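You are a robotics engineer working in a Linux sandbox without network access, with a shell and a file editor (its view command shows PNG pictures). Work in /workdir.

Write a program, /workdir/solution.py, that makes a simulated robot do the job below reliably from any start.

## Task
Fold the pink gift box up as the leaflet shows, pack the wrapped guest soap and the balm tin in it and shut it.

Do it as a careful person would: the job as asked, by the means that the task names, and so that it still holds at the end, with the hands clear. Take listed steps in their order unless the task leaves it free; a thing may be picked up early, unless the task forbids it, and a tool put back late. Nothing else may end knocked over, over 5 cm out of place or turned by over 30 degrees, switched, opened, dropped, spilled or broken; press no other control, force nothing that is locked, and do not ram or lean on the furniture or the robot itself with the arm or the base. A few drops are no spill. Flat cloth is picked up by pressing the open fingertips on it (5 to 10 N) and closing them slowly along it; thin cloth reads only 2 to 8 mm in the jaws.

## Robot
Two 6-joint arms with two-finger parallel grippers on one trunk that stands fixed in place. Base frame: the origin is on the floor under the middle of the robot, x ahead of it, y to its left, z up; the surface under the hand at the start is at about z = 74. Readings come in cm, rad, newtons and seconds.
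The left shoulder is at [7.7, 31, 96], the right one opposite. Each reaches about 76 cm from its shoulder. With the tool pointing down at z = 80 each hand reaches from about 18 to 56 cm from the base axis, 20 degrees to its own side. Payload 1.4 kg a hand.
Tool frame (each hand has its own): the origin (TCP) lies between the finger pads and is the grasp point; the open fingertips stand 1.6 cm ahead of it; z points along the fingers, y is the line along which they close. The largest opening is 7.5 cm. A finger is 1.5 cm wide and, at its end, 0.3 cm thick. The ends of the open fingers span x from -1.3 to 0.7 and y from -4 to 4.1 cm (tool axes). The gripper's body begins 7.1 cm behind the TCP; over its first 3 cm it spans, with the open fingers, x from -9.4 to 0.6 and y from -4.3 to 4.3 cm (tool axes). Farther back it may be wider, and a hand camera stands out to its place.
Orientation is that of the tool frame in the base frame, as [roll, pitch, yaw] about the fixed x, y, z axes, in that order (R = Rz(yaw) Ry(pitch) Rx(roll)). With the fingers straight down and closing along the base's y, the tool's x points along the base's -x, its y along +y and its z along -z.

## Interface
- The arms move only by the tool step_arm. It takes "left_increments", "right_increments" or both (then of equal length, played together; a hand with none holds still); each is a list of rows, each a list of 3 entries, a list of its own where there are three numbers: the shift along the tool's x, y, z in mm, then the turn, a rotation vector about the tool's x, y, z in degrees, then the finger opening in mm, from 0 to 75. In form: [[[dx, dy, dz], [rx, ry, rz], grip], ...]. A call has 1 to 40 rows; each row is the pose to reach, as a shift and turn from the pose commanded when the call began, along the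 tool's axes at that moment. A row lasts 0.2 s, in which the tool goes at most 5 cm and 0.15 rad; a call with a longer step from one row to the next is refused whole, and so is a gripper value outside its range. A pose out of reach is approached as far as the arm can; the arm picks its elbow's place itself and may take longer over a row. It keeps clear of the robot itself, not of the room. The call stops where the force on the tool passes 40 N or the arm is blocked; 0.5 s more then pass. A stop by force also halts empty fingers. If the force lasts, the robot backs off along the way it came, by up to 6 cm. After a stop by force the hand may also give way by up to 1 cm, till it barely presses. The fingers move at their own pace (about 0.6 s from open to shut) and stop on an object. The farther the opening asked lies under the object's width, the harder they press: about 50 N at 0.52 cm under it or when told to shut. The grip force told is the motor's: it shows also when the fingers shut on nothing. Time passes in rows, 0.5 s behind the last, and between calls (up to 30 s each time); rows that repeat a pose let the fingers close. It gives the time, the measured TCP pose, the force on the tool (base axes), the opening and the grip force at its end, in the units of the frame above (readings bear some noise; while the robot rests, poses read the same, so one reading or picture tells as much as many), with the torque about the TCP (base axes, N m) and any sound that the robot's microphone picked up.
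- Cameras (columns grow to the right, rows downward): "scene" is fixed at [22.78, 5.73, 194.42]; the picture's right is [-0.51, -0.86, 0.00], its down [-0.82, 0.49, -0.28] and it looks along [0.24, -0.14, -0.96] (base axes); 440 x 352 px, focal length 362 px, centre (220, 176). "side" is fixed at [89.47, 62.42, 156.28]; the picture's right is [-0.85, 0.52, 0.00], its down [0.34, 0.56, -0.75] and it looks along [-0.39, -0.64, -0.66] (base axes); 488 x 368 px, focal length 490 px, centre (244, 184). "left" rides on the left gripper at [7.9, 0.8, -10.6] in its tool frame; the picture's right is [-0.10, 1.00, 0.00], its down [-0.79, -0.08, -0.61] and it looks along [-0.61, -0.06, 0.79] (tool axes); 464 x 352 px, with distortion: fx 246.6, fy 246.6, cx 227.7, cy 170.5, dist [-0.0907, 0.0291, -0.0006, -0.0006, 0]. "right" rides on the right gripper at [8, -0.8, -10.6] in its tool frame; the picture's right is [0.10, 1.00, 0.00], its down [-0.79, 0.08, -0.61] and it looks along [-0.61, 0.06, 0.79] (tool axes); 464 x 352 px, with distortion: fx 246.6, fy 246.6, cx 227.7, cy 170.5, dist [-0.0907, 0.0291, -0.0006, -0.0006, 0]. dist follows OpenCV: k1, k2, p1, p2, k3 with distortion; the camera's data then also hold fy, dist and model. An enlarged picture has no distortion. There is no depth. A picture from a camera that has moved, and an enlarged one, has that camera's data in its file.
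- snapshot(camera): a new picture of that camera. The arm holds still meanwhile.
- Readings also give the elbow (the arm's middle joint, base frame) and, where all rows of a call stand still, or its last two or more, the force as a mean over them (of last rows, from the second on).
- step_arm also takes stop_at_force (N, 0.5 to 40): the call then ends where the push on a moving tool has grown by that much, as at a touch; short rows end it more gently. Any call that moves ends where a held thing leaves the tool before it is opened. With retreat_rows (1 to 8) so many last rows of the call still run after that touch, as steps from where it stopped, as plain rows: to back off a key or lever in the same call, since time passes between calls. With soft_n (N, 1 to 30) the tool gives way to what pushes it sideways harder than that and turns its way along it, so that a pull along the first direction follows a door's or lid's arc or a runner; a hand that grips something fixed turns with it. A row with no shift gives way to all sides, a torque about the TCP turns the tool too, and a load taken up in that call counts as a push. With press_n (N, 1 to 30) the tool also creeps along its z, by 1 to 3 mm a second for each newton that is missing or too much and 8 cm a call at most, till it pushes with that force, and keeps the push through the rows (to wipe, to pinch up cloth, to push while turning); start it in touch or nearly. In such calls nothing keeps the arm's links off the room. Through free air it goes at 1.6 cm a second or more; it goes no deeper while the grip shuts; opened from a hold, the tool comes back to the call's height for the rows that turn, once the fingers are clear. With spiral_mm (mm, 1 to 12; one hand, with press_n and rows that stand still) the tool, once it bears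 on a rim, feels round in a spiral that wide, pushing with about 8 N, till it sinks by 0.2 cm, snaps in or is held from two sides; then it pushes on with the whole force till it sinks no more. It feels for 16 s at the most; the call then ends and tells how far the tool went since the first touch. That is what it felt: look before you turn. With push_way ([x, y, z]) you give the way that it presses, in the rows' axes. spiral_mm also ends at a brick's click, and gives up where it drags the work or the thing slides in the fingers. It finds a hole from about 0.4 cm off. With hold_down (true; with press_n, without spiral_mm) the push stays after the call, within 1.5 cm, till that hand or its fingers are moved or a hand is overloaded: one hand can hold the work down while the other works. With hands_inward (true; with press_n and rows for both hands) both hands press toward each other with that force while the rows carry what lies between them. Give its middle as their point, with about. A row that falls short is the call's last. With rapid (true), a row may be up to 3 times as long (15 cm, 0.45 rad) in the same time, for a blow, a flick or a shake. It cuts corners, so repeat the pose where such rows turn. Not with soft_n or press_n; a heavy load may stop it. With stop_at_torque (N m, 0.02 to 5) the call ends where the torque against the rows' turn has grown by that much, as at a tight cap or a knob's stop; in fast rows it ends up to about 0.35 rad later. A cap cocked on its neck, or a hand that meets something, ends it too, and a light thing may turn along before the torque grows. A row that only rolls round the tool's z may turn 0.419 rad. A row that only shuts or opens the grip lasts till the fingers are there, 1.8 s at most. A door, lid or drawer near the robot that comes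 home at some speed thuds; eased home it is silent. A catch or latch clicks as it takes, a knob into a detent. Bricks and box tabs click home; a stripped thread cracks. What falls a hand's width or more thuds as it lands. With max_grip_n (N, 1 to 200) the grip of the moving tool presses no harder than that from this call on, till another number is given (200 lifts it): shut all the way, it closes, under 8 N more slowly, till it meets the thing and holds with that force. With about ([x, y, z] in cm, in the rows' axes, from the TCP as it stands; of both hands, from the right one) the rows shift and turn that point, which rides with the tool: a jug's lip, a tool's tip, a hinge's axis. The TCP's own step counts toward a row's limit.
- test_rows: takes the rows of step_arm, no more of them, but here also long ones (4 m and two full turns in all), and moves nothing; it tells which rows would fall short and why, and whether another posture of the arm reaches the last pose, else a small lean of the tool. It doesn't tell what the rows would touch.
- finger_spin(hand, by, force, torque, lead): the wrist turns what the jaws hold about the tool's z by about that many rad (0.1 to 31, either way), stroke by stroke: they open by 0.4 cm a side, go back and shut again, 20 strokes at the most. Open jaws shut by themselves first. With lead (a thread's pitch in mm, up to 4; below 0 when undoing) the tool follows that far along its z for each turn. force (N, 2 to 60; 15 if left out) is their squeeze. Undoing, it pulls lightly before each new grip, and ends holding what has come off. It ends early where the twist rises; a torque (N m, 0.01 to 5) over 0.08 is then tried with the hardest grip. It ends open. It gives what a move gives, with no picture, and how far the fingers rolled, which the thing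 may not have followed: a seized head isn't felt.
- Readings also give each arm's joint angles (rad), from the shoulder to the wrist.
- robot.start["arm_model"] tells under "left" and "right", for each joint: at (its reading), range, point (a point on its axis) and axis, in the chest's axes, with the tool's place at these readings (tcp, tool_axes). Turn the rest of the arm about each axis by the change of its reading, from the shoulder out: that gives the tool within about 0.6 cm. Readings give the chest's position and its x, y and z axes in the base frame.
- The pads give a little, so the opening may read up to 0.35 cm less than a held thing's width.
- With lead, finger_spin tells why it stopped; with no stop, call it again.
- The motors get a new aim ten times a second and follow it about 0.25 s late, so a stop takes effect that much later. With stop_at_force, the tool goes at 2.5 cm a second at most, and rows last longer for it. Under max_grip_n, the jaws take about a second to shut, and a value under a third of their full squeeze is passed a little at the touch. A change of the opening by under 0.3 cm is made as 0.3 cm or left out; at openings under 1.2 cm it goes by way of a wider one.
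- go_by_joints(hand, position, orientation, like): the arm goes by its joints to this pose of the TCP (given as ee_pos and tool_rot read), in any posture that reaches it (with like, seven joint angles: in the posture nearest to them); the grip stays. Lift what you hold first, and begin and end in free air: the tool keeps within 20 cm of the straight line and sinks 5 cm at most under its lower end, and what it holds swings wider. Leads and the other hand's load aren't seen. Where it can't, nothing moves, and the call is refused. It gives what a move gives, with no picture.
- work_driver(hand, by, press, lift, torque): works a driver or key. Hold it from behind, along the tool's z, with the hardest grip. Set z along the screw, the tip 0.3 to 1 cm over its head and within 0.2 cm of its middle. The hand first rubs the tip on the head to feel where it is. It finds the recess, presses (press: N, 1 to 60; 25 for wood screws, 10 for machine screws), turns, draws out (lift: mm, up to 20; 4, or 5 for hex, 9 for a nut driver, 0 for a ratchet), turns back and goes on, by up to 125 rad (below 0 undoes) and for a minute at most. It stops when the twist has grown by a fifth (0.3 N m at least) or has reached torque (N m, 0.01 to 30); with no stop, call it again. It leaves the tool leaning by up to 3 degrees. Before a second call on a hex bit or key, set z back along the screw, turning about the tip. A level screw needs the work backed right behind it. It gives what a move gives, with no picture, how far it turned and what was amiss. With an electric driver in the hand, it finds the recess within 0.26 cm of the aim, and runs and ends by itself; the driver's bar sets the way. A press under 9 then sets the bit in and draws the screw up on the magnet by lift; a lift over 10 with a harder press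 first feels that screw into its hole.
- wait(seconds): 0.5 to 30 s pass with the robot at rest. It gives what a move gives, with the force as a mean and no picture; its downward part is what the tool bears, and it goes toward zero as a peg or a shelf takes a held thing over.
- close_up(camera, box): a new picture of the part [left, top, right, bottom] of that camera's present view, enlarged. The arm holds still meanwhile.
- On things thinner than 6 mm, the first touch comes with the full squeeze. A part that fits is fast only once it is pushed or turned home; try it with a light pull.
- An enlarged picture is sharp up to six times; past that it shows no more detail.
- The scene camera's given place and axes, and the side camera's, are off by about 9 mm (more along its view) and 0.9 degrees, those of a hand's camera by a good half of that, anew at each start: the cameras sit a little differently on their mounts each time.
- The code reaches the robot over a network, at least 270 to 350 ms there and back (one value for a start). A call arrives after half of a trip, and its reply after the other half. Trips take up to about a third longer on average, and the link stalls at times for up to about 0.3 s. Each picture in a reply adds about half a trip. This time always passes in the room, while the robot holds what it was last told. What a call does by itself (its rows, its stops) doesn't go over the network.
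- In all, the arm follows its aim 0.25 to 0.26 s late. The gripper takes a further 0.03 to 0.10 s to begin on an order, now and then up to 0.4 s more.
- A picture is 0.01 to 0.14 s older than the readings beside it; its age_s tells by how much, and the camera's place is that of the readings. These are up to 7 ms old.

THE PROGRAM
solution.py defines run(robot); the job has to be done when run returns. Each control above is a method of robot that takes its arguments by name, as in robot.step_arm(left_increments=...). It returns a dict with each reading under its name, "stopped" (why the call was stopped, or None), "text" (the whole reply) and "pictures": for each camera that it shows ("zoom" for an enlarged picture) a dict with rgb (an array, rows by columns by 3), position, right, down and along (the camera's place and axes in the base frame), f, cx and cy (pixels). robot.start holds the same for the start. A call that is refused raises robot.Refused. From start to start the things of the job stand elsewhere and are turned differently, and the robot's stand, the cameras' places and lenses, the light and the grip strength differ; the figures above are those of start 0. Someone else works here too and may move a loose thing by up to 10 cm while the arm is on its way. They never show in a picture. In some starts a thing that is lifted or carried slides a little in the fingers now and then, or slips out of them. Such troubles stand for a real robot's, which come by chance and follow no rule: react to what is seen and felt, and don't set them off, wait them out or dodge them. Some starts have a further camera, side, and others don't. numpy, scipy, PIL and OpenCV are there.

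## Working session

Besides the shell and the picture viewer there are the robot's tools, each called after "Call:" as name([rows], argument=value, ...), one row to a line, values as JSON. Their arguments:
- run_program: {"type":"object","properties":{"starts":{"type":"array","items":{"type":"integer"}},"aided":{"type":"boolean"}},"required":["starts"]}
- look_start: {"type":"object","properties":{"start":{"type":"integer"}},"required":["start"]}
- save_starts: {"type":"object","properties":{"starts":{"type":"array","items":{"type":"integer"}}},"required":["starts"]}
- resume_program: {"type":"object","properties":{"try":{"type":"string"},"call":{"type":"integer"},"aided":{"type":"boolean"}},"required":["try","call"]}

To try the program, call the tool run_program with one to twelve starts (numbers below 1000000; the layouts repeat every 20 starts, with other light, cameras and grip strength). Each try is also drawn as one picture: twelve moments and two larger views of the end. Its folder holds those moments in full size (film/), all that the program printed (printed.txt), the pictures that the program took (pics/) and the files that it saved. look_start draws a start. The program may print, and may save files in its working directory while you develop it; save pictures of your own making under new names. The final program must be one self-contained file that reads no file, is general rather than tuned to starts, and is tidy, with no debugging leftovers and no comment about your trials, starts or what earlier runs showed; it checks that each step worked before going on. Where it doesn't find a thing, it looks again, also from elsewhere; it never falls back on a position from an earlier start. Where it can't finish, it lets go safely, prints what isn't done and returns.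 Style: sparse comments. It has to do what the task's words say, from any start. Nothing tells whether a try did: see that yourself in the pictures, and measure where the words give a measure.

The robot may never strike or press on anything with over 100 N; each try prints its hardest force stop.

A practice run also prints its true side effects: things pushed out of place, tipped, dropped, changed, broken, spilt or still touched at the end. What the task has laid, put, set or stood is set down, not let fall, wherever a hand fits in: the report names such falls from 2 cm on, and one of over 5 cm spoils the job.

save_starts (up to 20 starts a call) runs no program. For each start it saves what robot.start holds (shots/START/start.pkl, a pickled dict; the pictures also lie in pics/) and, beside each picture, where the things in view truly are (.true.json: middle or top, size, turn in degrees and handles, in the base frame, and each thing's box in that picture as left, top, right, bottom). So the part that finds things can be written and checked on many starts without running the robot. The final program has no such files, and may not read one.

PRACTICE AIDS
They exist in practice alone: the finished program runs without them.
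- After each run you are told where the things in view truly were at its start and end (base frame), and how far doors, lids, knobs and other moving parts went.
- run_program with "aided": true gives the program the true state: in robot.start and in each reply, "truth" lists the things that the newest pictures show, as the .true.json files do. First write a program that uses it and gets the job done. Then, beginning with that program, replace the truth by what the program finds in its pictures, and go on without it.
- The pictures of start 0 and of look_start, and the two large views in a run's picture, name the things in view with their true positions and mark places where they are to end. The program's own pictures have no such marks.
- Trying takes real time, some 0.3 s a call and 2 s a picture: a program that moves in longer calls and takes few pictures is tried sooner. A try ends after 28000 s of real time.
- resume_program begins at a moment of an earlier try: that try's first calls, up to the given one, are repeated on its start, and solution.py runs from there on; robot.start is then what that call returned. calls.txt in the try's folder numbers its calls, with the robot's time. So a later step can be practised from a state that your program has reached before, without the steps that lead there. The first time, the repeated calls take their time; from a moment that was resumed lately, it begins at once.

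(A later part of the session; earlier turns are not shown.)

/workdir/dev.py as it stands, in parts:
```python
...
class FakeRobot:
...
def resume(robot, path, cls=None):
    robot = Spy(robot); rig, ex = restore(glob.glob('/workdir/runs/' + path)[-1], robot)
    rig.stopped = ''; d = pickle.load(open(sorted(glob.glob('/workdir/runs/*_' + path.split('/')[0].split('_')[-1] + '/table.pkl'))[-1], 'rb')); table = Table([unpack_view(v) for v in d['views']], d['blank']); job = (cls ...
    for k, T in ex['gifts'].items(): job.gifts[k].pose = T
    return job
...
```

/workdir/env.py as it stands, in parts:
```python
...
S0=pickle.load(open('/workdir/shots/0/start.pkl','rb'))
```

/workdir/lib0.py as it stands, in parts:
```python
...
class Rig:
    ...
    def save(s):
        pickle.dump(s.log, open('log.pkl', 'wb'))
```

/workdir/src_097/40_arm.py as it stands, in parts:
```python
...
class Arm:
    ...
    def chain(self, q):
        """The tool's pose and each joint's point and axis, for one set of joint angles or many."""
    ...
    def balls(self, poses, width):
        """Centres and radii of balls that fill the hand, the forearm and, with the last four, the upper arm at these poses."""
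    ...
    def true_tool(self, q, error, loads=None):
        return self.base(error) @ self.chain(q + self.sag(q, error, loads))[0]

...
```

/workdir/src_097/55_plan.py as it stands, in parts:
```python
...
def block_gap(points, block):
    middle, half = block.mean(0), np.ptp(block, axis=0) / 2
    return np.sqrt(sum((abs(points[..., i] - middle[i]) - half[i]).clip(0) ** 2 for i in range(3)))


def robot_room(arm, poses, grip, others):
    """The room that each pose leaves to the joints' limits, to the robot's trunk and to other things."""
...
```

View /workdir/runs/100_start217/film.png

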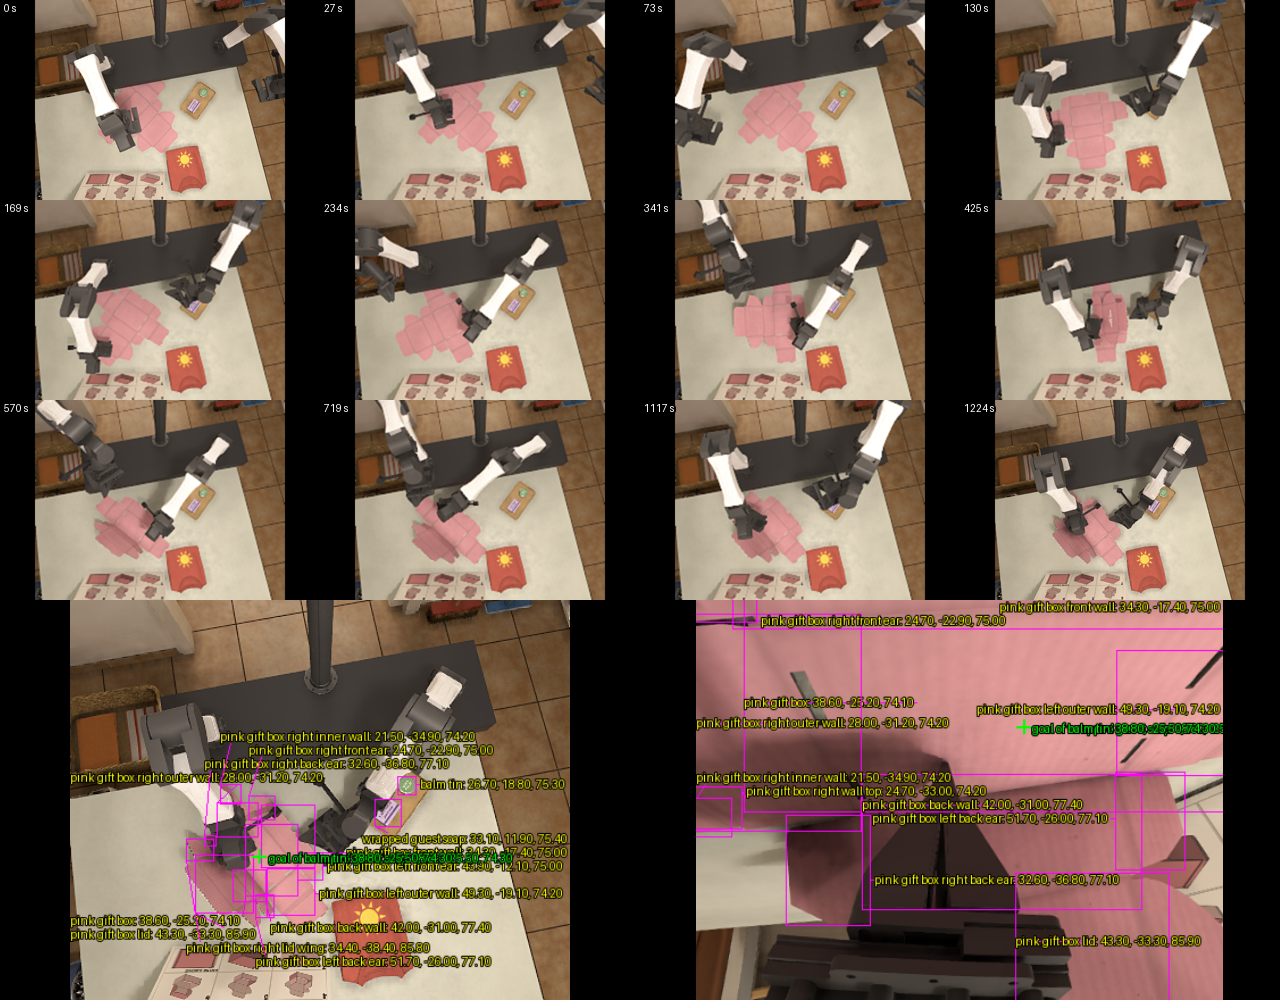

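```bash
cd /workdir; cat src/40_arm.py; grep -n "BEAM\b\|TRUNK =\|SHOULDER =\|MAST =" src/*.py | head -20; cat env.py
```

```text
# ---------------------------------------------------------------- the arms
# A hand's pose is that of the tool's axes at the middle of the fingertips.

TIP = shift(z=1.6)
BEAM = cuboid((-6, 16), (-43, 43), (82, 89.3))
TRUNK = cuboid((-6, 16), (-43, 43), (70, 89.3))
SHOULDER = cuboid((0, 12), (25, 35), (89, 103))
MAST = cuboid((-6, 8), (-6, 6), (89, 170))
BALL = cuboid((-1, 0, 1), (-1, 0, 1), (-1, 0, 1))
BALL = BALL[BALL.any(1)] / norm(BALL[BALL.any(1)], axis=1)[:, None]

# Errors of an arm: joint zeros, sag under weight, base shift and tilt, camera shift and turn.
USUAL_ERROR = np.r_[np.zeros(6), 0.001, 0.001, 0.005, 0.011, np.zeros(11)]
ERROR_SPREAD = np.r_[[0.02] * 6, 0.003, 0.003, 0.01, 0.01, [0.4] * 3, [0.005] * 2, [0.8] * 3, [0.012] * 3]
JOINT_STIFFNESS = np.array([80, 80, 80, 10, 10, 10.0])
MOST_GIVE = 0.29


class Step:
    """A hand's pose, its opening in cm (None: as before), and the force and torque (N cm) that it should exert."""

    def __init__(self, pose, grip=None, force=(0, 0, 0), torque=(0, 0, 0)):
        self.pose, self.grip, self.force, self.torque = pose, grip, np.array(force, float), np.array(torque, float)

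    def toward(self, other, t):
        return Step(blend(self.pose, other.pose, t), self.grip + t * (other.grip - self.grip),
                    self.force + t * (other.force - self.force), self.torque + t * (other.torque - self.torque))

    def push(self, force, point):
        """The same step with a further force, exerted at that point."""
        return Step(self.pose, self.grip, self.force + force, self.torque + np.cross(point - self.pose[:3, 3], force))

    def placed(self, T):
        return Step(T @ self.pose, self.grip, T[:3, :3] @ self.force, T[:3, :3] @ self.torque)


def hand_hulls(width):
    """Convex parts of a hand in its own axes: fingers, body, motor, stalk and camera."""
    parts = []
    for k in (-1, 1):
        rings = [cuboid((x, 0.6), (k * width / 2, k * (width / 2 + thick)), (z,))
                 for z, x, thick in ((0, -0.6, 0.3), (-5, -3.8, 1.6), (-8.7, -8.5, 2.2))]
        parts += [np.r_[rings[0], rings[1]], np.r_[rings[1], rings[2]]]
    return parts + [cuboid((-9.4, 0.6), (-4.3, 4.3), (-8.7, -12)), cuboid((-8, -0.8), (-3.6, 3.6), (-12, -19)),
                    cuboid((0, 8), (-1.3, 1.3), (-11.5, -14)), cuboid((6.5, 11), (-2.6, 2.6), (-11, -15.5))]


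def hand_balls(width):
    """Balls that fill a hand, as rows of x, y, z and radius in its own axes."""
    balls = []
    for z in (-0.15, -0.9, -1.7, -2.7, -3.8, -5, -6.3, -7.6):
        r, x = (np.interp(-z, (0, 5, 8.7), values) for values in ((0.15, 0.8, 1.1), (-0.6, -3.8, -8.5)))
        balls += [(x, k * (width / 2 + r), z, r) for x in np.linspace(x + r, 0.6 - r, 2 + int(-z / 2.6)) for k in (-1, 1)]
    balls += [(*p, 1.8) for p in cuboid((-7.8, -4.4, -1), (-2.7, 0, 2.7), (-10.4,))]
    edges = cuboid((-8.9, -6.1, -2.7, 0.1), (-3.8, 3.8), (-9.2,)), cuboid((-8.9, 0.1), (-1.35, 1.35), (-9.2,))
    balls += [(*p, 0.65) for p in np.r_[edges + (cuboid((-8.9, 0.1), (-3.8, 3.8), (-11.5,)),)]]
    balls += [(x, 0, -12.6, 1.3) for x in (1.5, 3.5, 5.5)]
    return np.array(balls + [(8.7, 0, -13, 2.3), (-4.4, 0, -14, 3.8), (-4.4, 0, -18.2, 4)])


class Arm:
    """An arm's kinematics, its errors, its readings and the pose it was last told."""

    def __init__(self, start, name):
        self.name, self.side = name, 1 if name == 'left' else -1
        model = start['arm_model'][name]
        chest = pose(np.array(start['chest axes']).T, start['chest position'])
        self.live = [i for i, axis in enumerate(model['axis']) if any(axis)]
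        self.zero, self.range = np.array(model['at'])[self.live], np.array(model['range'])[self.live]
        self.points = apply(chest, np.array(model['point'])[self.live])
        axes = np.array(model['axis'])[self.live] @ chest[:3, :3].T
        self.axes = axes / norm(axes, axis=1)[:, None]
        self.skews = np.cross(np.eye(3), self.axes[:, None])
        self.home = chest @ pose(Rotation.from_matrix(np.array(model['tool_axes']).T).as_matrix(), model['tcp'])
        T, p, _ = self.chain(np.radians([0, 0, 90, 0, 90, 0]))
        self.shoulder, self.offset = np.r_[p[0, :2], p[1, 2]], p[1, 0] - p[0, 0]
        self.upper, self.fore, self.neck = norm(p[2] - p[1]), norm(p[3] - p[2]), p[4, 0] - p[3, 0]
        self.crook = np.arctan2(p[3, 2] - p[2, 2], p[3, 0] - p[2, 0])
        self.wrist = apply(inv(T @ TIP), p[3] + (self.neck, 0, 0))
        self.error = USUAL_ERROR.copy()
        self.note(start)
        self.mount = inv(self.read) @ camera_pose(start['pictures'][name])
        self.aim, self.step = self.read, Step(self.now(), self.width)

    def note(self, reply):
        self.q = np.array(reply[self.name + '_joint angles'])[self.live]
        self.read = pose(Rotation.from_euler('xyz', reply[self.name + '_tool_rot']).as_matrix(),
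                         reply[self.name + '_ee_pos'])
        self.width, self.squeeze = reply[self.name + '_width'], reply[self.name + '_gripper_force']

    def chain(self, q):
        """The tool's pose and each joint's point and axis, for one set of joint angles or many."""
        angles = (q - self.zero)[..., None, None]
        R = np.eye(3) + np.sin(angles) * self.skews + (1 - np.cos(angles)) * (self.skews @ self.skews)
        links = np.zeros(q.shape + (4, 4))
        links[..., :3, :3], links[..., 3, 3] = R, 1
        links[..., :3, 3] = self.points - (R @ self.points[..., None])[..., 0]
        for j in range(1, 6):
            links[..., j, :, :] = links[..., j - 1, :, :] @ links[..., j, :, :]
        points = (links[..., :3, :3] @ self.points[..., None])[..., 0] + links[..., :3, 3]
        return links[..., 5, :, :] @ self.home, points, (links[..., :3, :3] @ self.axes[..., None])[..., 0]

    def balls(self, poses, width):
        """Centres and radii of balls that fill the hand, the forearm and, with the last four, the upper arm at these poses."""
        hand, q = hand_balls(width), self.joints(poses)[0]
        centres = spread(poses, hand[:, :3])
        swing, slope = -self.side * q[:, 0], np.cumsum(q[:, 1:4], 1)

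        def toward(angle):
            return np.c_[np.sin(angle) * np.cos(swing), np.sin(angle) * np.sin(swing), np.cos(angle)]

        root = self.shoulder + self.offset * toward(0 * swing + np.pi / 2)
        upper = [root + t * self.upper * toward(slope[:, 0]) for t in (0.25, 0.5, 0.75, 1)]
        elbow = upper[-1] + 4 * toward(slope[:, 1] - np.pi / 2)
        wrist, motor = centres[:, -1] - self.neck * toward(slope[:, 2]), centres[:, -1] + 6.3 * toward(slope[:, 2] - np.pi / 2)
        links = [motor, (motor + wrist) / 2] + [wrist + t * (elbow - wrist) for t in np.linspace(0, 1, 7)]
        return np.concatenate([centres, np.stack(links + upper, 1)], 1), np.r_[hand[:, 3], 4.2, 3.5, [4.5] * 11]

    def joints(self, poses):
        """Joint angles for hand poses, and the room left to the limits in rad (below 0: out of reach)."""
        R = poses[..., :3, :3]
        w = poses[..., :3, 3] + R @ self.wrist - self.shoulder
        swing = np.arctan2(w[..., 1], w[..., 0])
        c, s = np.cos(swing)[..., None], np.sin(swing)[..., None]
        ahead, aside = c * R[..., 0, :] + s * R[..., 1, :], c * R[..., 1, :] - s * R[..., 0, :]
        pitch = np.arctan2(-R[..., 2, 2], ahead[..., 2])
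        pitch = np.where(pitch < -np.pi / 2, pitch + 2 * np.pi, pitch)
        r = np.hypot(w[..., 0], w[..., 1]) - self.offset - self.neck * np.cos(pitch)
        z = w[..., 2] + self.neck * np.sin(pitch)
        span = np.hypot(r, z)
        bend = np.arccos(np.clip((span ** 2 - self.upper ** 2 - self.fore ** 2) / (2 * self.upper * self.fore), -1, 1))
        lean = np.arctan2(r, z) - np.arctan2(self.fore * np.sin(bend), self.upper + self.fore * np.cos(bend))
        q = np.stack([-self.side * swing, lean, bend + self.crook, pitch - lean - bend - self.crook + np.pi / 2,
                      np.pi / 2 + self.side * np.arcsin(np.clip(aside[..., 2], -1, 1)),
                      self.side * np.arctan2(-aside[..., 0], aside[..., 1])], -1)
        room = np.minimum(q - self.range[:, 0], self.range[:, 1] - q).min(-1)
        return q, np.minimum(room, (self.upper + self.fore - 0.5 - span) / 10)

    def loads(self, q):
        """Rough torques of the arm's own weight on its joints, but for the first and the last."""
        T, p, axes = self.chain(q)
        hand = spread(T, np.array([[-4.35, 0, -9]]))
        centres = np.concatenate([(p[..., 1:3, :] + p[..., 2:4, :]) / 2, p[..., 4:, :], hand], -2)
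        borne = np.triu(np.ones((4, 5))) * (1.3, 1.0, 0.45, 0.4, 0.7)
        levers = borne @ centres - borne.sum(1)[:, None] * p[..., 1:5, :]
        return np.sum(np.cross(levers, (0, 0, -0.0981)) * axes[..., 1:5, :], -1)

    def sag(self, q, error, loads=None):
        """How far the joints truly are from their readings."""
        loads = self.loads(q) if loads is None else loads
        return error[:6] + (error[6:10] * loads) @ np.eye(6)[1:5]

    def base(self, error):
        return shift(*error[10:13]) @ about(self.shoulder, rmat([*error[13:15], 0]))

    def true_tool(self, q, error, loads=None):
        return self.base(error) @ self.chain(q + self.sag(q, error, loads))[0]

    def now(self):
        """Where the hand truly is."""
        return self.true_tool(self.q, self.error) @ inv(self.chain(self.q)[0]) @ self.read @ TIP

    def camera(self):
        return self.now() @ inv(TIP) @ self.mount @ nudge(self.error[15:])

    def give(self, q, force, torque):
        """How far the joints yield under a load at the fingertips, and how far that turns the hand."""
        T, points, axes = self.chain(q)
        give = (np.cross(axes, (T @ TIP)[..., None, :3, 3] - points) @ force + axes @ torque) / 100 / JOINT_STIFFNESS
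        return give, norm((give[..., None] * axes).sum(-2), axis=-1)

    def told(self, poses, force, torque):
        """The hand poses to command so that the hand truly comes to these, exerting that force and torque."""
        q = self.joints(inv(self.base(self.error)) @ poses)[0]
        q = q - self.sag(q, self.error)
        give, turn = self.give(q, force, torque)
        give /= np.maximum(1, turn / MOST_GIVE)[..., None]
        return self.chain(q + give)[0] @ inv(self.true_tool(q, self.error)) @ poses

    def order(self, step):
        return self.told(step.pose, step.force, step.torque) @ inv(TIP)

    def forget_aim(self):
        self.aim, self.step = self.read, Step(self.now(), self.step.grip)

    def hulls(self, own_view=False):
        T = self.now()
        parts = [apply(T, part) for part in hand_hulls(self.width)]
        if own_view:
            return parts[:5]
        _, p, axes = self.chain(self.q)
        crook = p[2] - 4 * np.cross(axes[2], p[3] - p[2]) / self.fore
        p = [p[1], p[2], crook, p[3], apply(T, self.wrist), p[4] + (p[4] - apply(T, self.wrist)) / 4]
        return parts + [np.r_[a + 5.5 * BALL, b + 5.5 * BALL] for a, b in zip(p, p[1:])]


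src/40_arm.py:5:BEAM = cuboid((-6, 16), (-43, 43), (82, 89.3))
src/40_arm.py:6:TRUNK = cuboid((-6, 16), (-43, 43), (70, 89.3))
src/40_arm.py:7:SHOULDER = cuboid((0, 12), (25, 35), (89, 103))
src/40_arm.py:8:MAST = cuboid((-6, 8), (-6, 6), (89, 170))
src/50_rig.py:16:                   for block in (BEAM, SHOULDER, MAST)], 0)
src/50_rig.py:125:        view.hide(arm.hulls(own_view=True) + self.other(arm).hulls() + [BEAM])
src/50_rig.py:140:        view.hide(self.left.hulls() + self.right.hulls() + [BEAM], 2)
src/70_job.py:137:                       block_gap(points, BEAM).min(1) / 2, (1 - self.table.outside(TOP, floor).max(1)) / 3], 0)
import glob,pickle,json,time,re,os,sys
for f in sorted(glob.glob('/workdir/src/[1-9]*.py')): exec(open(f).read())
exec(open('/workdir/dbg.py').read()); exec(open('/workdir/dev.py').read())
S0=pickle.load(open('/workdir/shots/0/start.pkl','rb'))
```

```bash
cd /workdir; python - <<'E'
from PIL import Image
ims=[Image.open('runs/100_start217/pics/%s.png'%n).convert('RGB') for n in ('459_scene','460_left','461_right')]
a=ims[0].resize((ims[0].width*2,ims[0].height*2),Image.LANCZOS)
W=Image.new('RGB',(a.width+464,max(a.height,704)))
W.paste(a,(0,0));W.paste(ims[1],(a.width,0));W.paste(ims[2],(a.width,352));W.save('v/a.png')
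E
```

```text
(no output)
```

View /workdir/v/a.png

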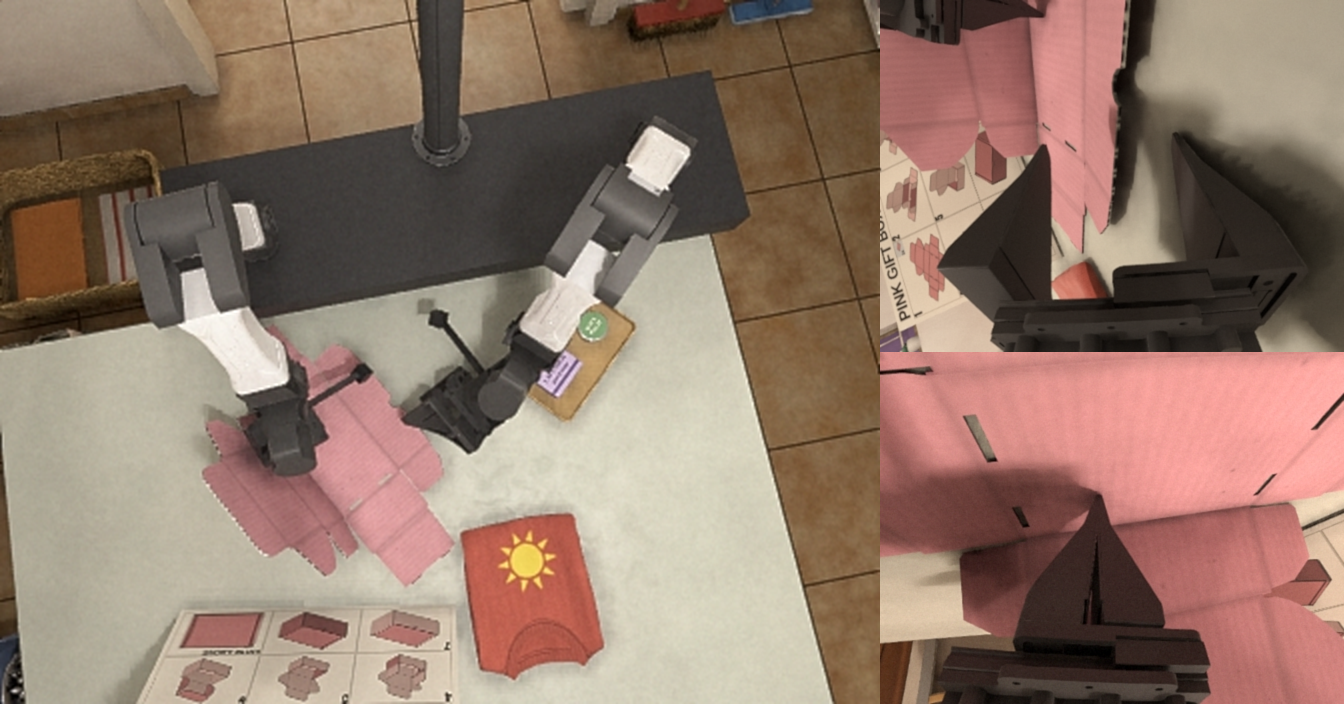

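```bash
cd /workdir; export OMP_NUM_THREADS=1 OPENBLAS_NUM_THREADS=1; cat > t81.py <<'E'
from env import *
np.set_printoptions(precision=2,suppress=True,linewidth=150)
job=resume(FakeRobot(S0),sorted(glob.glob('runs/098_start217/ck_*.pkl'))[-2][5:])
arm=job.left
q=np.array([0.829, 0.764, 2.206, -0.86, 1.274, 1.564])
print(arm.range.T)
T,p,ax=arm.chain(q)
print(T[:3,3]); print(p)
F=np.array([-4.3,9.6,12.2]);M=np.array([.66,.23,.04])
print('tau',np.cross(ax,T[:3,3]-p)@F/100+ax@M)
Tt=arm.true_tool(q,arm.error)@TIP
print(Tt)
c,r=arm.balls(Tt[None],7.2)
c=c[0]
print('z-r',np.c_[c,r,block_gap(c,TRUNK)-r,c[:,2]-r-TABLE][-16:])
print(robot_room(arm,Tt[None],7.2,None))
print(job.table.trays)
E
python t81.py
```

```text
[[-2.58 -1.54  0.03 -1.54  0.03 -2.06]
 [ 3.02  2.06  3.05  1.54  3.11  2.06]]
[ 32.57 -12.45  80.62]
[[  6.    30.    91.91]
 [  7.35  28.52  96.  ]
 [ 19.68  15.05 115.06]
 [ 26.51   7.61  91.95]
 [ 32.16   1.42  91.53]
 [ 31.99   0.09  86.42]]
tau [-0.77 -3.59  0.54 -0.53 -0.68  0.22]
[[ -0.85  -0.42   0.31  32.7 ]
 [ -0.49   0.44  -0.75 -12.43]
 [  0.18  -0.79  -0.58  77.15]
 [  0.     0.     0.     1.  ]]
z-r [[ 21.27  -6.87  86.26   2.3    2.97   9.96]
 [ 32.14   0.28  84.47   3.8   12.34   6.67]
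 [ 30.84   3.45  86.9    4.    10.84   8.9 ]
 [ 33.45   0.66  91.92   4.2   13.44  13.72]
 [ 30.13   4.21  91.65   3.5   10.83  14.15]
 [ 26.82   7.75  91.38   4.5    6.52  12.88]
 [ 26.15   8.46  95.37   4.5    7.33  16.87]
 [ 25.49   9.17  99.35   4.5    9.32  20.85]
 [ 24.82   9.88 103.33   4.5   12.08  24.83]
 [ 24.16  10.6  107.32   4.5   15.28  28.82]
 [ 23.49  11.31 111.3    4.5   18.74  32.8 ]
 [ 22.83  12.02 115.28   4.5   22.36  36.78]
 [ 10.56  25.13 100.66   4.5    6.86  22.16]
 [ 13.75  21.72 105.33   4.5   11.53  26.83]
 [ 16.94  18.31 109.99   4.5   16.21  31.49]
 [ 20.13  14.9  114.66   4.5   21.19  36.16]]
[[1.93]
 [0.82]
 [2.  ]]
[array([27.88, 14.95, 74.  ])]
```

Call:
resume_program(try="097_start217", call=411, aided=true)

```text
start 217: the program ran to its end; ended at 1226 s after 3 calls; force stops 1, the hardest at 40 N; side effects: none; picture: runs/101_start217/film.png
truly, at the start (base frame, cm): pink gift box middle [27.7, -22.4, 74.1], turned -54.0 degrees; wrapped guest soap middle [33.1, 11.9, 75.4], turned 133.0 degrees; pink gift box inside top [28.0, -22.2, 74.3], turned -54.0 degrees; balm tin middle [26.7, 18.8, 75.3], turned 133.0 degrees; pink gift box back wall middle [35.0, -17.1, 74.1], turned to -0.0 degrees (shut 90.0, open 0.0); pink gift box right back ear middle [41.4, -26.1, 74.1], turned to 0.0 degrees (shut 90.0, open 0.0); pink gift box right outer wall middle [34.9, -32.3, 74.1], turned to -0.0 degrees (shut 90.0, open 0.0); pink gift box front wall middle [20.4, -27.7, 74.1], turned to 0.0 degrees (shut 90.0, open 0.0); pink gift box right wall top middle [37.1, -35.3, 74.1], turned to 0.0 degrees (shut 90.0, open 0.0); pink gift box lid middle [42.2, -11.8, 74.1], turned to -0.0 degrees (shut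 90.0, open 0.0); pink gift box right front ear middle [27.0, -36.5, 74.1], turned to -0.0 degrees (shut 90.0, open 0.0); pink gift box left back ear middle [28.4, -8.3, 74.1], turned to 0.0 degrees (shut 90.0, open 0.0); pink gift box right lid wing middle [48.2, -20.1, 74.1], turned to 0.0 degrees (shut 90.0, open 0.0); pink gift box left outer wall middle [20.5, -12.5, 74.1], turned to -0.0 degrees (shut 90.0, open 0.0); pink gift box right inner wall middle [39.3, -38.3, 74.1], turned to 0.0 degrees (shut 90.0, open 0.0); pink gift box left front ear middle [14.0, -18.7, 74.1], turned to -0.0 degrees (shut 90.0, open 0.0)
truly, at the end (base frame, cm): pink gift box middle [38.8, -25.2, 74.1], turned -150.0 degrees; wrapped guest soap middle [33.1, 11.9, 75.4], turned 133.0 degrees; pink gift box inside top [39.0, -25.5, 74.3], turned -150.0 degrees; balm tin middle [26.7, 18.8, 75.3], turned 133.0 degrees; pink gift box back wall middle [42.2, -31.0, 77.4], turned to 71.2 degrees (shut 90.0, open 0.0); pink gift box front wall middle [34.4, -17.4, 75.0], turned to 14.7 degrees (shut 90.0, open 0.0); pink gift box right outer wall middle [28.2, -31.2, 74.2], turned to 0.1 degrees (shut 90.0, open 0.0); pink gift box right back ear middle [32.8, -36.8, 77.1], turned to -11.0 degrees (shut 90.0, open 0.0); pink gift box left front ear middle [44.0, -12.1, 75.0], turned to 0.0 degrees (shut 90.0, open 0.0); pink gift box right wall top middle [24.9, -33.1, 74.2], turned to 0.2 degrees (shut 90.0, open 0.0); pink gift box right front ear middle [24.9, -23.0, 75.0], turned to -0.1 degrees (shut 90.0, open 0.0); pink gift box lid middle [43.4, -33.3, 85.9], turned to 3.0 degrees (shut 90.0, open 0.0); pink gift box right lid wing middle [34.6, -38.4, 85.9], turned to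 -1.3 degrees (shut 90.0, open 0.0); pink gift box left back ear middle [51.9, -26.0, 77.1], turned to -11.5 degrees (shut 90.0, open 0.0); pink gift box left outer wall middle [49.5, -19.1, 74.2], turned to 0.0 degrees (shut 90.0, open 0.0); pink gift box right inner wall middle [21.7, -34.9, 74.2], turned to -0.1 degrees (shut 90.0, open 0.0)
truly, parts that move: pink gift box back wall turns from 90 (shut) to 0 (open) degrees: -0 at the start, -0 to 71.2 on the way, 71.2 at the end; pink gift box right back ear turns from 90 (shut) to 0 (open) degrees: 0 at the start, -11 to 0 on the way, -11 at the end; pink gift box right outer wall turns from 90 (shut) to 0 (open) degrees: -0 at the start, -0 to 0.2 on the way, 0.1 at the end; pink gift box front wall turns from 90 (shut) to 0 (open) degrees: 0 at the start, 0 to 14.8 on the way, 14.7 at the end; pink gift box right wall top turns from 90 (shut) to 0 (open) degrees: 0 at the start, 0 to 0.2 on the way, 0.2 at the end; pink gift box lid turns from 90 (shut) to 0 (open) degrees: -0 at the start, -0 to 3 on the way, 3 at the end; pink gift box right front ear turns from 90 (shut) to 0 (open) degrees: -0 at the start, -0.1 to -0 on the way, -0.1 at the end; pink gift box left back ear turns from 90 (shut) to 0 (open) degrees: 0 at the start, -11.5 to 0 on the way, -11.5 at the end
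stopped in row 2 (left hand): the force on the tool passed its limit at 40 N (the readings are from after the stop); the commanded pose is now the measured one
clock: 1224.0
left_ee_pos: [32.92, -12.72, 80.93]
left_tool_rot: [-2.078, -0.145, -2.664]
left_wrist_force: [1.1, -0.3, -0.2]
left_wrist_torque: [0.01, -0.03, 0.0]
left_width: 7.2
left_gripper_force: 0.1
left_joint angles: [0.827, 0.766, 0.0, 2.19, -0.859, 1.269, 1.566]
left_elbow: [19.71, 15.09, 115.0]
right_ee_pos: [37.02, -28.4, 77.01]
right_tool_rot: [2.791, 0.394, 1.841]
right_wrist_force: [-0.2, 0.2, 0.8]
right_wrist_torque: [0.0, -0.07, -0.01]
right_width: 0.0
right_gripper_force: 42.3
right_joint angles: [0.077, 0.267, 0.0, 2.576, -0.14, 1.862, 1.241]
right_elbow: [14.91, -29.3, 121.49]
left joints allow a turn about the tool's z of: [3.665, -0.349]
right joints allow a turn about the tool's z of: [0.698, -3.491]
chest position: [-0.01, 0.0, 96.0]
chest axes: [[1.0, 0.0, 0.0], [0.0, 1.0, 0.0], [0.0, 0.0, 1.0]]
stops so far: 3, the hardest at 40 N
stopped in row 2 (left hand): the force on the tool passed its limit at 40 N (the readings are from after the stop); the commanded pose is now the measured one
```

Call:
resume_program(try="097_start217", call=248, aided=true)

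```text
start 217: the program ran to its end; ended at 654 s after 3 calls; force stops 0; side effects: gift box front is still touched; picture: runs/102_start217/film.png
truly, at the start (base frame, cm): pink gift box middle [27.7, -22.4, 74.1], turned -54.0 degrees; wrapped guest soap middle [33.1, 11.9, 75.4], turned 133.0 degrees; pink gift box inside top [28.0, -22.2, 74.3], turned -54.0 degrees; balm tin middle [26.7, 18.8, 75.3], turned 133.0 degrees; pink gift box back wall middle [35.0, -17.1, 74.1], turned to -0.0 degrees (shut 90.0, open 0.0); pink gift box right back ear middle [41.4, -26.1, 74.1], turned to 0.0 degrees (shut 90.0, open 0.0); pink gift box right outer wall middle [34.9, -32.3, 74.1], turned to -0.0 degrees (shut 90.0, open 0.0); pink gift box front wall middle [20.4, -27.7, 74.1], turned to 0.0 degrees (shut 90.0, open 0.0); pink gift box right wall top middle [37.1, -35.3, 74.1], turned to 0.0 degrees (shut 90.0, open 0.0); pink gift box lid middle [42.2, -11.8, 74.1], turned to -0.0 degrees (shut 90.0, open 0.0); pink gift box right front ear middle [27.0, -36.5, 74.1], turned to -0.0 degrees (shut 90.0, open 0.0); pink gift box left back ear middle [28.4, -8.3, 74.1], turned to 0.0 degrees (shut 90.0, open 0.0); pink gift box right lid wing middle [48.2, -20.1, 74.1], turned to 0.0 degrees (shut 90.0, open 0.0); pink gift box left outer wall middle [20.5, -12.5, 74.1], turned to -0.0 degrees (shut 90.0, open 0.0); pink gift box right inner wall middle [39.3, -38.3, 74.1], turned to 0.0 degrees (shut 90.0, open 0.0); pink gift box left front ear middle [14.0, -18.7, 74.1], turned to -0.0 degrees (shut 90.0, open 0.0)
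truly, at the end (base frame, cm): pink gift box middle [39.1, -25.4, 74.2], turned -142.0 degrees; wrapped guest soap middle [33.1, 11.9, 75.4], turned 133.0 degrees; pink gift box inside top [39.3, -25.7, 74.4], turned -142.0 degrees; balm tin middle [26.7, 18.8, 75.3], turned 133.0 degrees; pink gift box front wall middle [33.6, -18.3, 74.6], turned to 4.6 degrees (shut 90.0, open 0.0); pink gift box back wall middle [43.1, -30.6, 77.5], turned to 76.2 degrees (shut 90.0, open 0.0); pink gift box left front ear middle [42.3, -11.6, 74.6], turned to 0.0 degrees (shut 90.0, open 0.0); pink gift box right back ear middle [34.9, -37.8, 77.1], turned to -16.0 degrees (shut 90.0, open 0.0); pink gift box right outer wall middle [29.4, -33.0, 74.2], turned to 0.1 degrees (shut 90.0, open 0.0); pink gift box lid middle [44.8, -32.7, 85.9], turned to -5.6 degrees (shut 90.0, open 0.0); pink gift box right wall top middle [26.5, -35.2, 74.2], turned to 0.2 degrees (shut 90.0, open 0.0); pink gift box right front ear middle [24.9, -25.2, 74.6], turned to 0.1 degrees (shut 90.0, open 0.0); pink gift box right lid wing middle [36.7, -39.0, 85.9], turned to 0.1 degrees (shut 90.0, open 0.0); pink gift box left back ear middle [52.1, -24.3, 77.1], turned to -16.0 degrees (shut 90.0, open 0.0); pink gift box left outer wall middle [48.8, -17.9, 74.2], turned to 0.0 degrees (shut 90.0, open 0.0); pink gift box right inner wall middle [23.6, -37.5, 74.3], turned to -0.0 degrees (shut 90.0, open 0.0)
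truly, parts that move: pink gift box back wall turns from 90 (shut) to 0 (open) degrees: -0 at the start, -0 to 150.1 on the way, 76.2 at the end; pink gift box right back ear turns from 90 (shut) to 0 (open) degrees: 0 at the start, -36.5 to 0.2 on the way, -16 at the end; pink gift box right outer wall turns from 90 (shut) to 0 (open) degrees: -0 at the start, -0 to 0.2 on the way, 0.1 at the end; pink gift box front wall turns from 90 (shut) to 0 (open) degrees: 0 at the start, 0 to 5.6 on the way, 4.6 at the end; pink gift box right wall top turns from 90 (shut) to 0 (open) degrees: 0 at the start, 0 to 0.3 on the way, 0.2 at the end; pink gift box lid turns from 90 (shut) to 0 (open) degrees: -0 at the start, -20.4 to 15.6 on the way, -5.6 at the end; pink gift box right front ear turns from 90 (shut) to 0 (open) degrees: -0 at the start, -0 to 0.1 on the way, 0.1 at the end; pink gift box left back ear turns from 90 (shut) to 0 (open) degrees: 0 at the start, -36.5 to 0.3 on the way, -16 at the end
stopped in row 2 (left hand): the arm was blocked (hand on something outside); the commanded pose is now the measured one
clock: 652.0
left_ee_pos: [33.15, -15.91, 81.13]
left_tool_rot: [-2.071, -0.147, -2.477]
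left_wrist_force: [0.4, 0.2, -0.2]
left_wrist_torque: [0.17, 0.07, -0.01]
left_width: 7.18
left_gripper_force: 0.3
left_joint angles: [0.944, 0.789, 0.0, 2.138, -0.86, 1.534, 1.717]
left_elbow: [18.21, 13.19, 114.6]
right_ee_pos: [38.21, -29.15, 76.94]
right_tool_rot: [-3.016, 0.696, -2.316]
right_wrist_force: [-0.7, -0.2, 1.6]
right_wrist_torque: [-0.01, -0.1, 0.03]
right_width: 0.0
right_gripper_force: 40.3
right_joint angles: [-0.117, 0.321, 0.0, 2.578, -0.316, 1.114, -0.764]
right_elbow: [16.31, -31.2, 120.99]
left joints allow a turn about the tool's z of: [3.84, -0.175]
right joints allow a turn about the tool's z of: [2.967, -1.222]
chest position: [-0.01, 0.0, 96.0]
chest axes: [[1.0, 0.0, 0.0], [0.0, 1.0, 0.0], [0.0, 0.0, 1.0]]
stops so far: 1
stopped in row 2 (left hand): the arm was blocked (hand on something outside); the commanded pose is now the measured one
```

```bash
cd /workdir; cat tq.sh; cat dev.py | head -150; grep -n "raise_wall front" -A12 runs/098_start217/log.txt | cut -c1-220 | head -60
```

```text
#!/bin/sh
# tq.sh RUN a b side(L/R) hand(left/right)
python3 - "$@" <<'P'
import sys,re,glob
d=glob.glob('/workdir/runs/'+sys.argv[1]+'*')[0]; a,b=int(sys.argv[2]),int(sys.argv[3]); keys=sys.argv[4].split(','); hand=sys.argv[5]
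for l in open(d+'/trace.txt'):
    n=int(l.split()[0])
    if a<=n<=b:
        head=l.split('|')[0].replace('back ear','be').replace('front ear','fe'); v=dict(re.findall(r'(\w+)=(\S+)',head))
        h=[p for p in l.split('|') if p.strip().startswith(hand)][0].strip()[len(hand):]
        print(n,' '.join(f'{k[:2]}{v.get(k,0)}' for k in keys),re.sub(' +',' ',h))
P
def wrap(a): return (a + 180) % 360 - 180
# ---- development harness (not part of the final program)
import pickle, os, sys, time
np.set_printoptions(precision=2, suppress=True, linewidth=170)
GIFT_NAMES = {'soap': 'wrapped guest soap', 'tin': 'balm tin'}
def say(*a, **k):
    with open('log.txt', 'a') as f: print(*a, **k, file=f)
class Spy:
    def __init__(s, robot):
        s._r = robot; s.start = robot.start; s.Refused = robot.Refused; s.n = 0; s.T = {}; s.log = []; s.clock = 0; s.seen(robot.start)
    def seen(s, r):
        for t in r.get('truth', []) or []: s.T[t['name'].replace('pink gift box', 'box').strip()] = dict(t, n=s.n)
        s.clock = r.get('clock', s.clock)
    def __getattr__(s, name):
        def f(**kw):
            r = getattr(s._r, name)(**kw); s.n += 1; s.seen(r); s.last = r
            if name in ('step_arm', 'wait'):
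                for l in r['text'].split('\n'):
                    if l.strip() and not l.startswith(('clock', 'left_', 'right_', 'chest', 'right joints', 'left joints')) and 'so far' not in l: say(f' [{s.n}]>>', l.replace('out of reach, approached as far as the arm can','OOR').replace('; the commanded pose is now the measured one','')[:110], end=' ')
            if 'box' in s.T:
                with open('trace.txt', 'a') as f: f.write(f"{s.n} {s.clock:.0f} {name} " + fmt(s.truth()) + ''.join(' | %s %s %.0f' % (k[-4:], np.array(s.T[k]['centre']), s.T[k]['yaw']) for k in GIFT_NAMES.values() if k in s.T) + ''.join(' | %s w%.2f g%.0f %s' % (a, r.get(a + '_width', 0), r.get(a + '_gripper_force', 0), np.array(r.get(a + '_ee_pos', [0])).round(1)) for a in ('left', 'right')) + '\n')
            return r
        return f
    def angles(s):
        short = lambda k: k[4:].replace('left ', 'L').replace('right ', 'R').replace(' wall', '').replace('wall ', '').replace('front ear', 'fe').replace('back ear', 'be').replace('lid ', '').replace(' flap', '')
        return ' '.join(f"{short(k)}={t['now']:.0f}" + ('?' if t['n'] < s.n - 1 else '') for k, t in s.T.items() if 'now' in t and abs(t['now']) > .7)
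    def truth(s):
        b = s.T['box']; st = dict(x=b['centre'][0], y=b['centre'][1], yaw=wrap(b['yaw'] + 90))
        for k, t in s.T.items():
            if 'now' in t:
                w = k[4:].split(); side = {'left': 'L', 'right': 'R'}.get(w[0], '')
                if side: w = w[1:]
                nm = ' '.join(w[:2]) if 'ear' in w else 'top' if 'top' in w else 'wing' if 'wing' in w else 'tuck' if 'tuck' in w else w[0]
                if nm + side in PANELS: st[nm + side] = t['now']
        F = panel_frames(dict(st, x=0, y=0, yaw=0)); A = [0j]; B = [complex(*b['centre'][:2])]
        for k, i, c in (('lid', 'lid', (17.92, 0)), ('left inner wall', 'innerL', (0, 19.66)), ('right inner wall', 'innerR', (0, -19.66)), ('left outer wall', 'outerL', (0, 12.24)), ('right outer wall', 'outerR', (0, -12.24)), ('front wall', 'front', (-9.05, 0)), ('back wall', 'back', (9.05, 0))):
            t = s.T.get('box ' + k)
            if t and t['n'] == b['n'] and i in ('outerL', 'outerR', 'front', 'back'): A.append(complex(*apply(F[NAMES.index(i)], (*c, 0))[:2])); B.append(complex(*t['centre'][:2]))
        if len(A) > 2:
            A = np.array(A); B = np.array(B); r = np.sum((B - B.mean()) * np.conj(A - A.mean())); st['yaw'] += np.clip(wrap(np.degrees(np.angle(r)) - st['yaw']), -.5, .5)
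        return st
    def box(s):
        st = s.truth(); T = s.T['gauge']['T'] @ box_axes(st)
        return dict(st, x=T[0, 3], y=T[1, 3], yaw=np.degrees(np.arctan2(T[1, 0], T[0, 0])))
    def set_gauge(s, box): s.T['gauge'] = dict(T=box_axes(box) @ inv(box_axes(s.truth())))
def freeze(o):
    d = dict(o.__dict__); d.pop('robot', None); d.pop('rig', None); d.pop('table', None); return d
def ck_key(rig): return ' '.join('%.2f' % v for a in rig.arms for v in np.insert(a.q, 2, 0))
def checkpoint(name, rig, **extra):
    arms = [dict(freeze(a), step=a.step.__dict__) for a in rig.arms]
    d = {k: v for k, v in freeze(rig).items() if k not in ('left', 'right', 'arms')}
    pickle.dump(dict(arms=arms, rig=d, extra=extra, n=rig.robot.n, T=rig.robot.T), open(f'ck_{name}.pkl', 'wb'))
    open(f'ck_{name}.key', 'w').write(ck_key(rig))
    pass
def restore(path, robot):
    c = pickle.load(open(path, 'rb')); rig = Rig.__new__(Rig); rig.__dict__.update(c['rig']); rig.robot = robot
    arms = []
    for d in c['arms']:
        a = Arm.__new__(Arm); a.__dict__.update(d); a.step = Step(**a.step); a.skews = np.cross(np.eye(3), a.axes[:, None]); arms.append(a)
    rig.left, rig.right = rig.arms = tuple(arms); robot.n = c['n']; robot.T = {**c['T'], **robot.T}
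    return rig, c['extra']
def tipin(arm, state): return (inv(box_axes(state)) @ arm.now())[:3, 3]
def fmt(st): return ' '.join(f'{k}={v:.1f}' if k in ('x', 'y', 'yaw') else f'{k}={v:.0f}' for k, v in st.items() if abs(v) > .7)
def tell(steps, room, state=None, every=1):
    B = inv(box_axes(state)) if state else np.eye(4)
    for s, r in list(zip(steps, room))[::every]:
        T = B @ s.pose; z = T[:3, 2]; tilt = np.degrees(np.arccos(-z[2])); az = np.degrees(np.arctan2(z[1], z[0]))
        S = (rz(az) @ ry(-tilt) @ DOWN).T @ T[:3, :3]
        print('  p%5.1f%6.1f%5.1f az%5.0f tilt%3.0f spin%5.0f' % (*T[:3, 3], az, tilt, np.degrees(np.arctan2(S[1, 0], S[0, 0]))), np.minimum(r, 2).round(1))
class FakeRobot:
    Refused = Exception
    def __init__(s, st): s.start = st

def thaw(cls, d):
    o = cls.__new__(cls); o.__dict__.update(d); return o
def pack_view(v): return dict(rgb=v.rgb, T=v.T, f=v.f, dist=v.dist, cx=v.centre[0] + .5, cy=v.centre[1] + .5, hidden=v.hidden)
def unpack_view(d):
    v = View(d, d['T']); v.hidden = d['hidden']; return v
def short(k): return k.replace('front ear', 'fe').replace('back ear', 'be').replace('outer', 'o').replace('inner', 'i').replace('top', 't').replace('wing', 'w')
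def diff(a, b, tol=1.5): return ' '.join(f'{k}={v:.1f}' if k in PLACE else f'{short(k)}={v:.0f}' for k, v in a.items() if abs(v - b.get(k, 0)) > (.3 if k in 'xy' else tol))
def errors(st, truth):
    e = {k: st[k] - truth[k] for k in st}
    for k in 'LR': e['top' + k] += e.pop('inner' + k)
    return ' '.join(f'{short(k)}{v:+.1f}' if k in PLACE else f'{short(k)}{v:+.0f}' for k, v in e.items() if abs(v) > (.35 if k in 'xy' else 1.3 if k == 'yaw' else 5 if k in ('front', 'back', 'lid') else 14))
class Dev(Job):
    use_truth = False; stop = None; tag = ''
    def true_state(s): return {**dict.fromkeys(NAMES[1:], 0.), **s.rig.robot.box()}
    def track(s, views, free):
        rec = dict(tag=s.tag, seen=s.seen, expected=s.state, truth=s.true_state(), views=[pack_view(v) for v in views], free=list(free))
        st, misfit = Job.track(s, views, free); clear = misfit < .07; n = s.rig.robot.n; bad = errors(st, rec['truth'])
        if len(views) > 1 and (bad or not clear or s.keep): pickle.dump(rec, open(f'obs_{n:04d}.pkl', 'wb'))
        if len(views) > 1 and (bad or not clear): say(f'\n   err{n}', bad, '' if clear else 'UNCLEAR%.2f' % misfit, end='')
        return st, misfit
    keep = False; last = None
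    def observe(s):
        r = s.rig.robot; before = s.last or s.seen; Job.observe(s); truth = s.last = s.true_state()
        if s.use_truth: s.state = s.seen = truth
        say('\n  =>', diff(truth, before), f'[n{r.n} t{r.clock:.0f}]'); s.ck()
    def has_moved(s, *a):
        old = s.state; m = Job.has_moved(s, *a)
        if m: say('MOVED', (place_of(s.state) - place_of(old)).round(1), 'err', (place_of(s.state) - place_of(s.true_state())).round(1), end=' ')
        return m
    def true_gifts(s):
        r = s.rig.robot
        return {k: r.T['gauge']['T'] @ pose(rz(r.T[n]['yaw']), np.r_[r.T[n]['centre'][:2], r.T[n]['foot_top_z'][0]]) for k, n in GIFT_NAMES.items() if n in r.T}
    def spot(s, gift, views, centre, reach, cell=.25):
        ok = Job.spot(s, gift, views, centre, reach, cell); T = s.true_gifts().get(gift.name, np.eye(4))
        say('spot', (gift.pose - T)[:2, 3].round(1) if ok else 'NONE', end=' ')
        if not ok or norm((gift.pose - T)[:2, 3]) > .7: pickle.dump(dict(name=gift.name, truth=s.true_state(), views=[pack_view(v) for v in views], gifts=s.true_gifts(), centre=centre), open(f'gift_{s.rig.robot.n:04d}.pkl', 'wb'))
        return ok
    def next_step(s):
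        n = Job.next_step(s); s.tag = n and n[0].__name__ + ' ' + n[1]
        if s.stop and s.tag and s.tag.startswith(s.stop): raise Trouble('stop')
        if n and getattr(s, 'said', None) != (s.tag, s.rig.robot.n): s.said = (s.tag, s.rig.robot.n); say('#', s.tag, end=' ')
        return n
    def drag(s, place): say('drag', np.round(place), end=' '); Job.drag(s, place)
    def carry(s, place): say('carry', np.round(place), end=' '); Job.carry(s, place)
    def begin(s, task):
        room = s.plan(task)[2]; say('room', room[:-1].min(0).round(1), room[-1].round(1), end=' '); return Job.begin(s, task)
    def follow(s, worker, steps, pace=.8, feel=False):
        s.following = (worker, s.true_state()); s.lag = 0; s.wide = 0
        try: Job.follow(s, worker, steps, pace, feel)
        finally: s.following = None; say('lag%.1f' % s.lag + ('w%.1f' % s.wide) * bool(s.wide > .6), end=' ')
    following = None
    def must(s, paths, **o):
        try: Job.must(s, paths, **o)
        finally:
            if s.following:
                t = s.true_state(); name = s.tag.split(' ', 1)[1]; keys = {'inner': ['outer' + name[-1], 'top' + name[-1], name], 'lid': ['lid', 'tuck'], 'tuck': ['lid', 'tuck']}.get(name.rstrip('LR'), [name])
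                w = s.following[0]; s.lag = max(s.lag, norm((w.step.pose - w.now())[:3, 3])); s.wide = max(s.wide, w.width - w.step.grip)
                if name == 'back' and w is s.left: keys = ['back', 'lid']
                say('/'.join('%.0f' % t[k] for k in keys), end=' ')
    def back_off(s): say('\n  !! back off', end=' '); Job.back_off(s)
    def ck(s):
        d = {k: v for k, v in s.__dict__.items() if k in ('state', 'seen', 'done', 'tries')}
        checkpoint(f'{s.rig.robot.n:04d}', s.rig, job=d, gifts={k: g.pose for k, g in s.gifts.items()})
def resume(robot, path, cls=None):
    robot = Spy(robot); rig, ex = restore(glob.glob('/workdir/runs/' + path)[-1], robot)
    rig.stopped = ''; d = pickle.load(open(sorted(glob.glob('/workdir/runs/*_' + path.split('/')[0].split('_')[-1] + '/table.pkl'))[-1], 'rb')); table = Table([unpack_view(v) for v in d['views']], d['blank']); job = (cls or Dev)(rig, ex['job']['state'], table); job.__dict__.update(ex['job'])
    for k, T in ex['gifts'].items(): job.gifts[k].pose = T
    return job
def fresh(robot, cls=None):
    robot = Spy(robot); rig = Rig(robot); T0 = globals()['Table']
    def Tab(views, blank): pickle.dump(dict(views=[pack_view(v) for v in views], blank=blank), open('table.pkl', 'wb')); return T0(views, blank)
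    globals()['Table'] = Tab; blank, table = survey(rig); globals()['Table'] = T0
    robot.set_gauge(blank); say('cal', fmt(blank), 'gauge', twist(robot.T['gauge']['T']), 'n', robot.n)
    job = (cls or Dev)(rig, blank, table); job.ck(); return job
def finish(job):
    try: job.run(); print('DONE', end=' '); job.withdraw()
    except Trouble as t: print('FAILED', t, end=' ')
14:# raise_wall front drag [ 35. -22. -74.] 
15-  => back=83 x=34.5 y=-19.7 yaw=-82.2 [n211 t520]
16-drag [ 35. -22. -74.] 
17-  => x=35.0 y=-20.8 yaw=-76.8 [n225 t591]
18-room [0.6 2.  0.1 0.9] [ 1.8  0.8 -0.1 -0.1] 0 0 0 0 1 1 1 1 1 1 1 1 1 4 4 6 17 20 32 41 67 92 67 45 45 lag1.3 
19-  => front=45 back=73 y=-21.2 yaw=-79.3 [n266 t697]
20-# crease_wall front 
```

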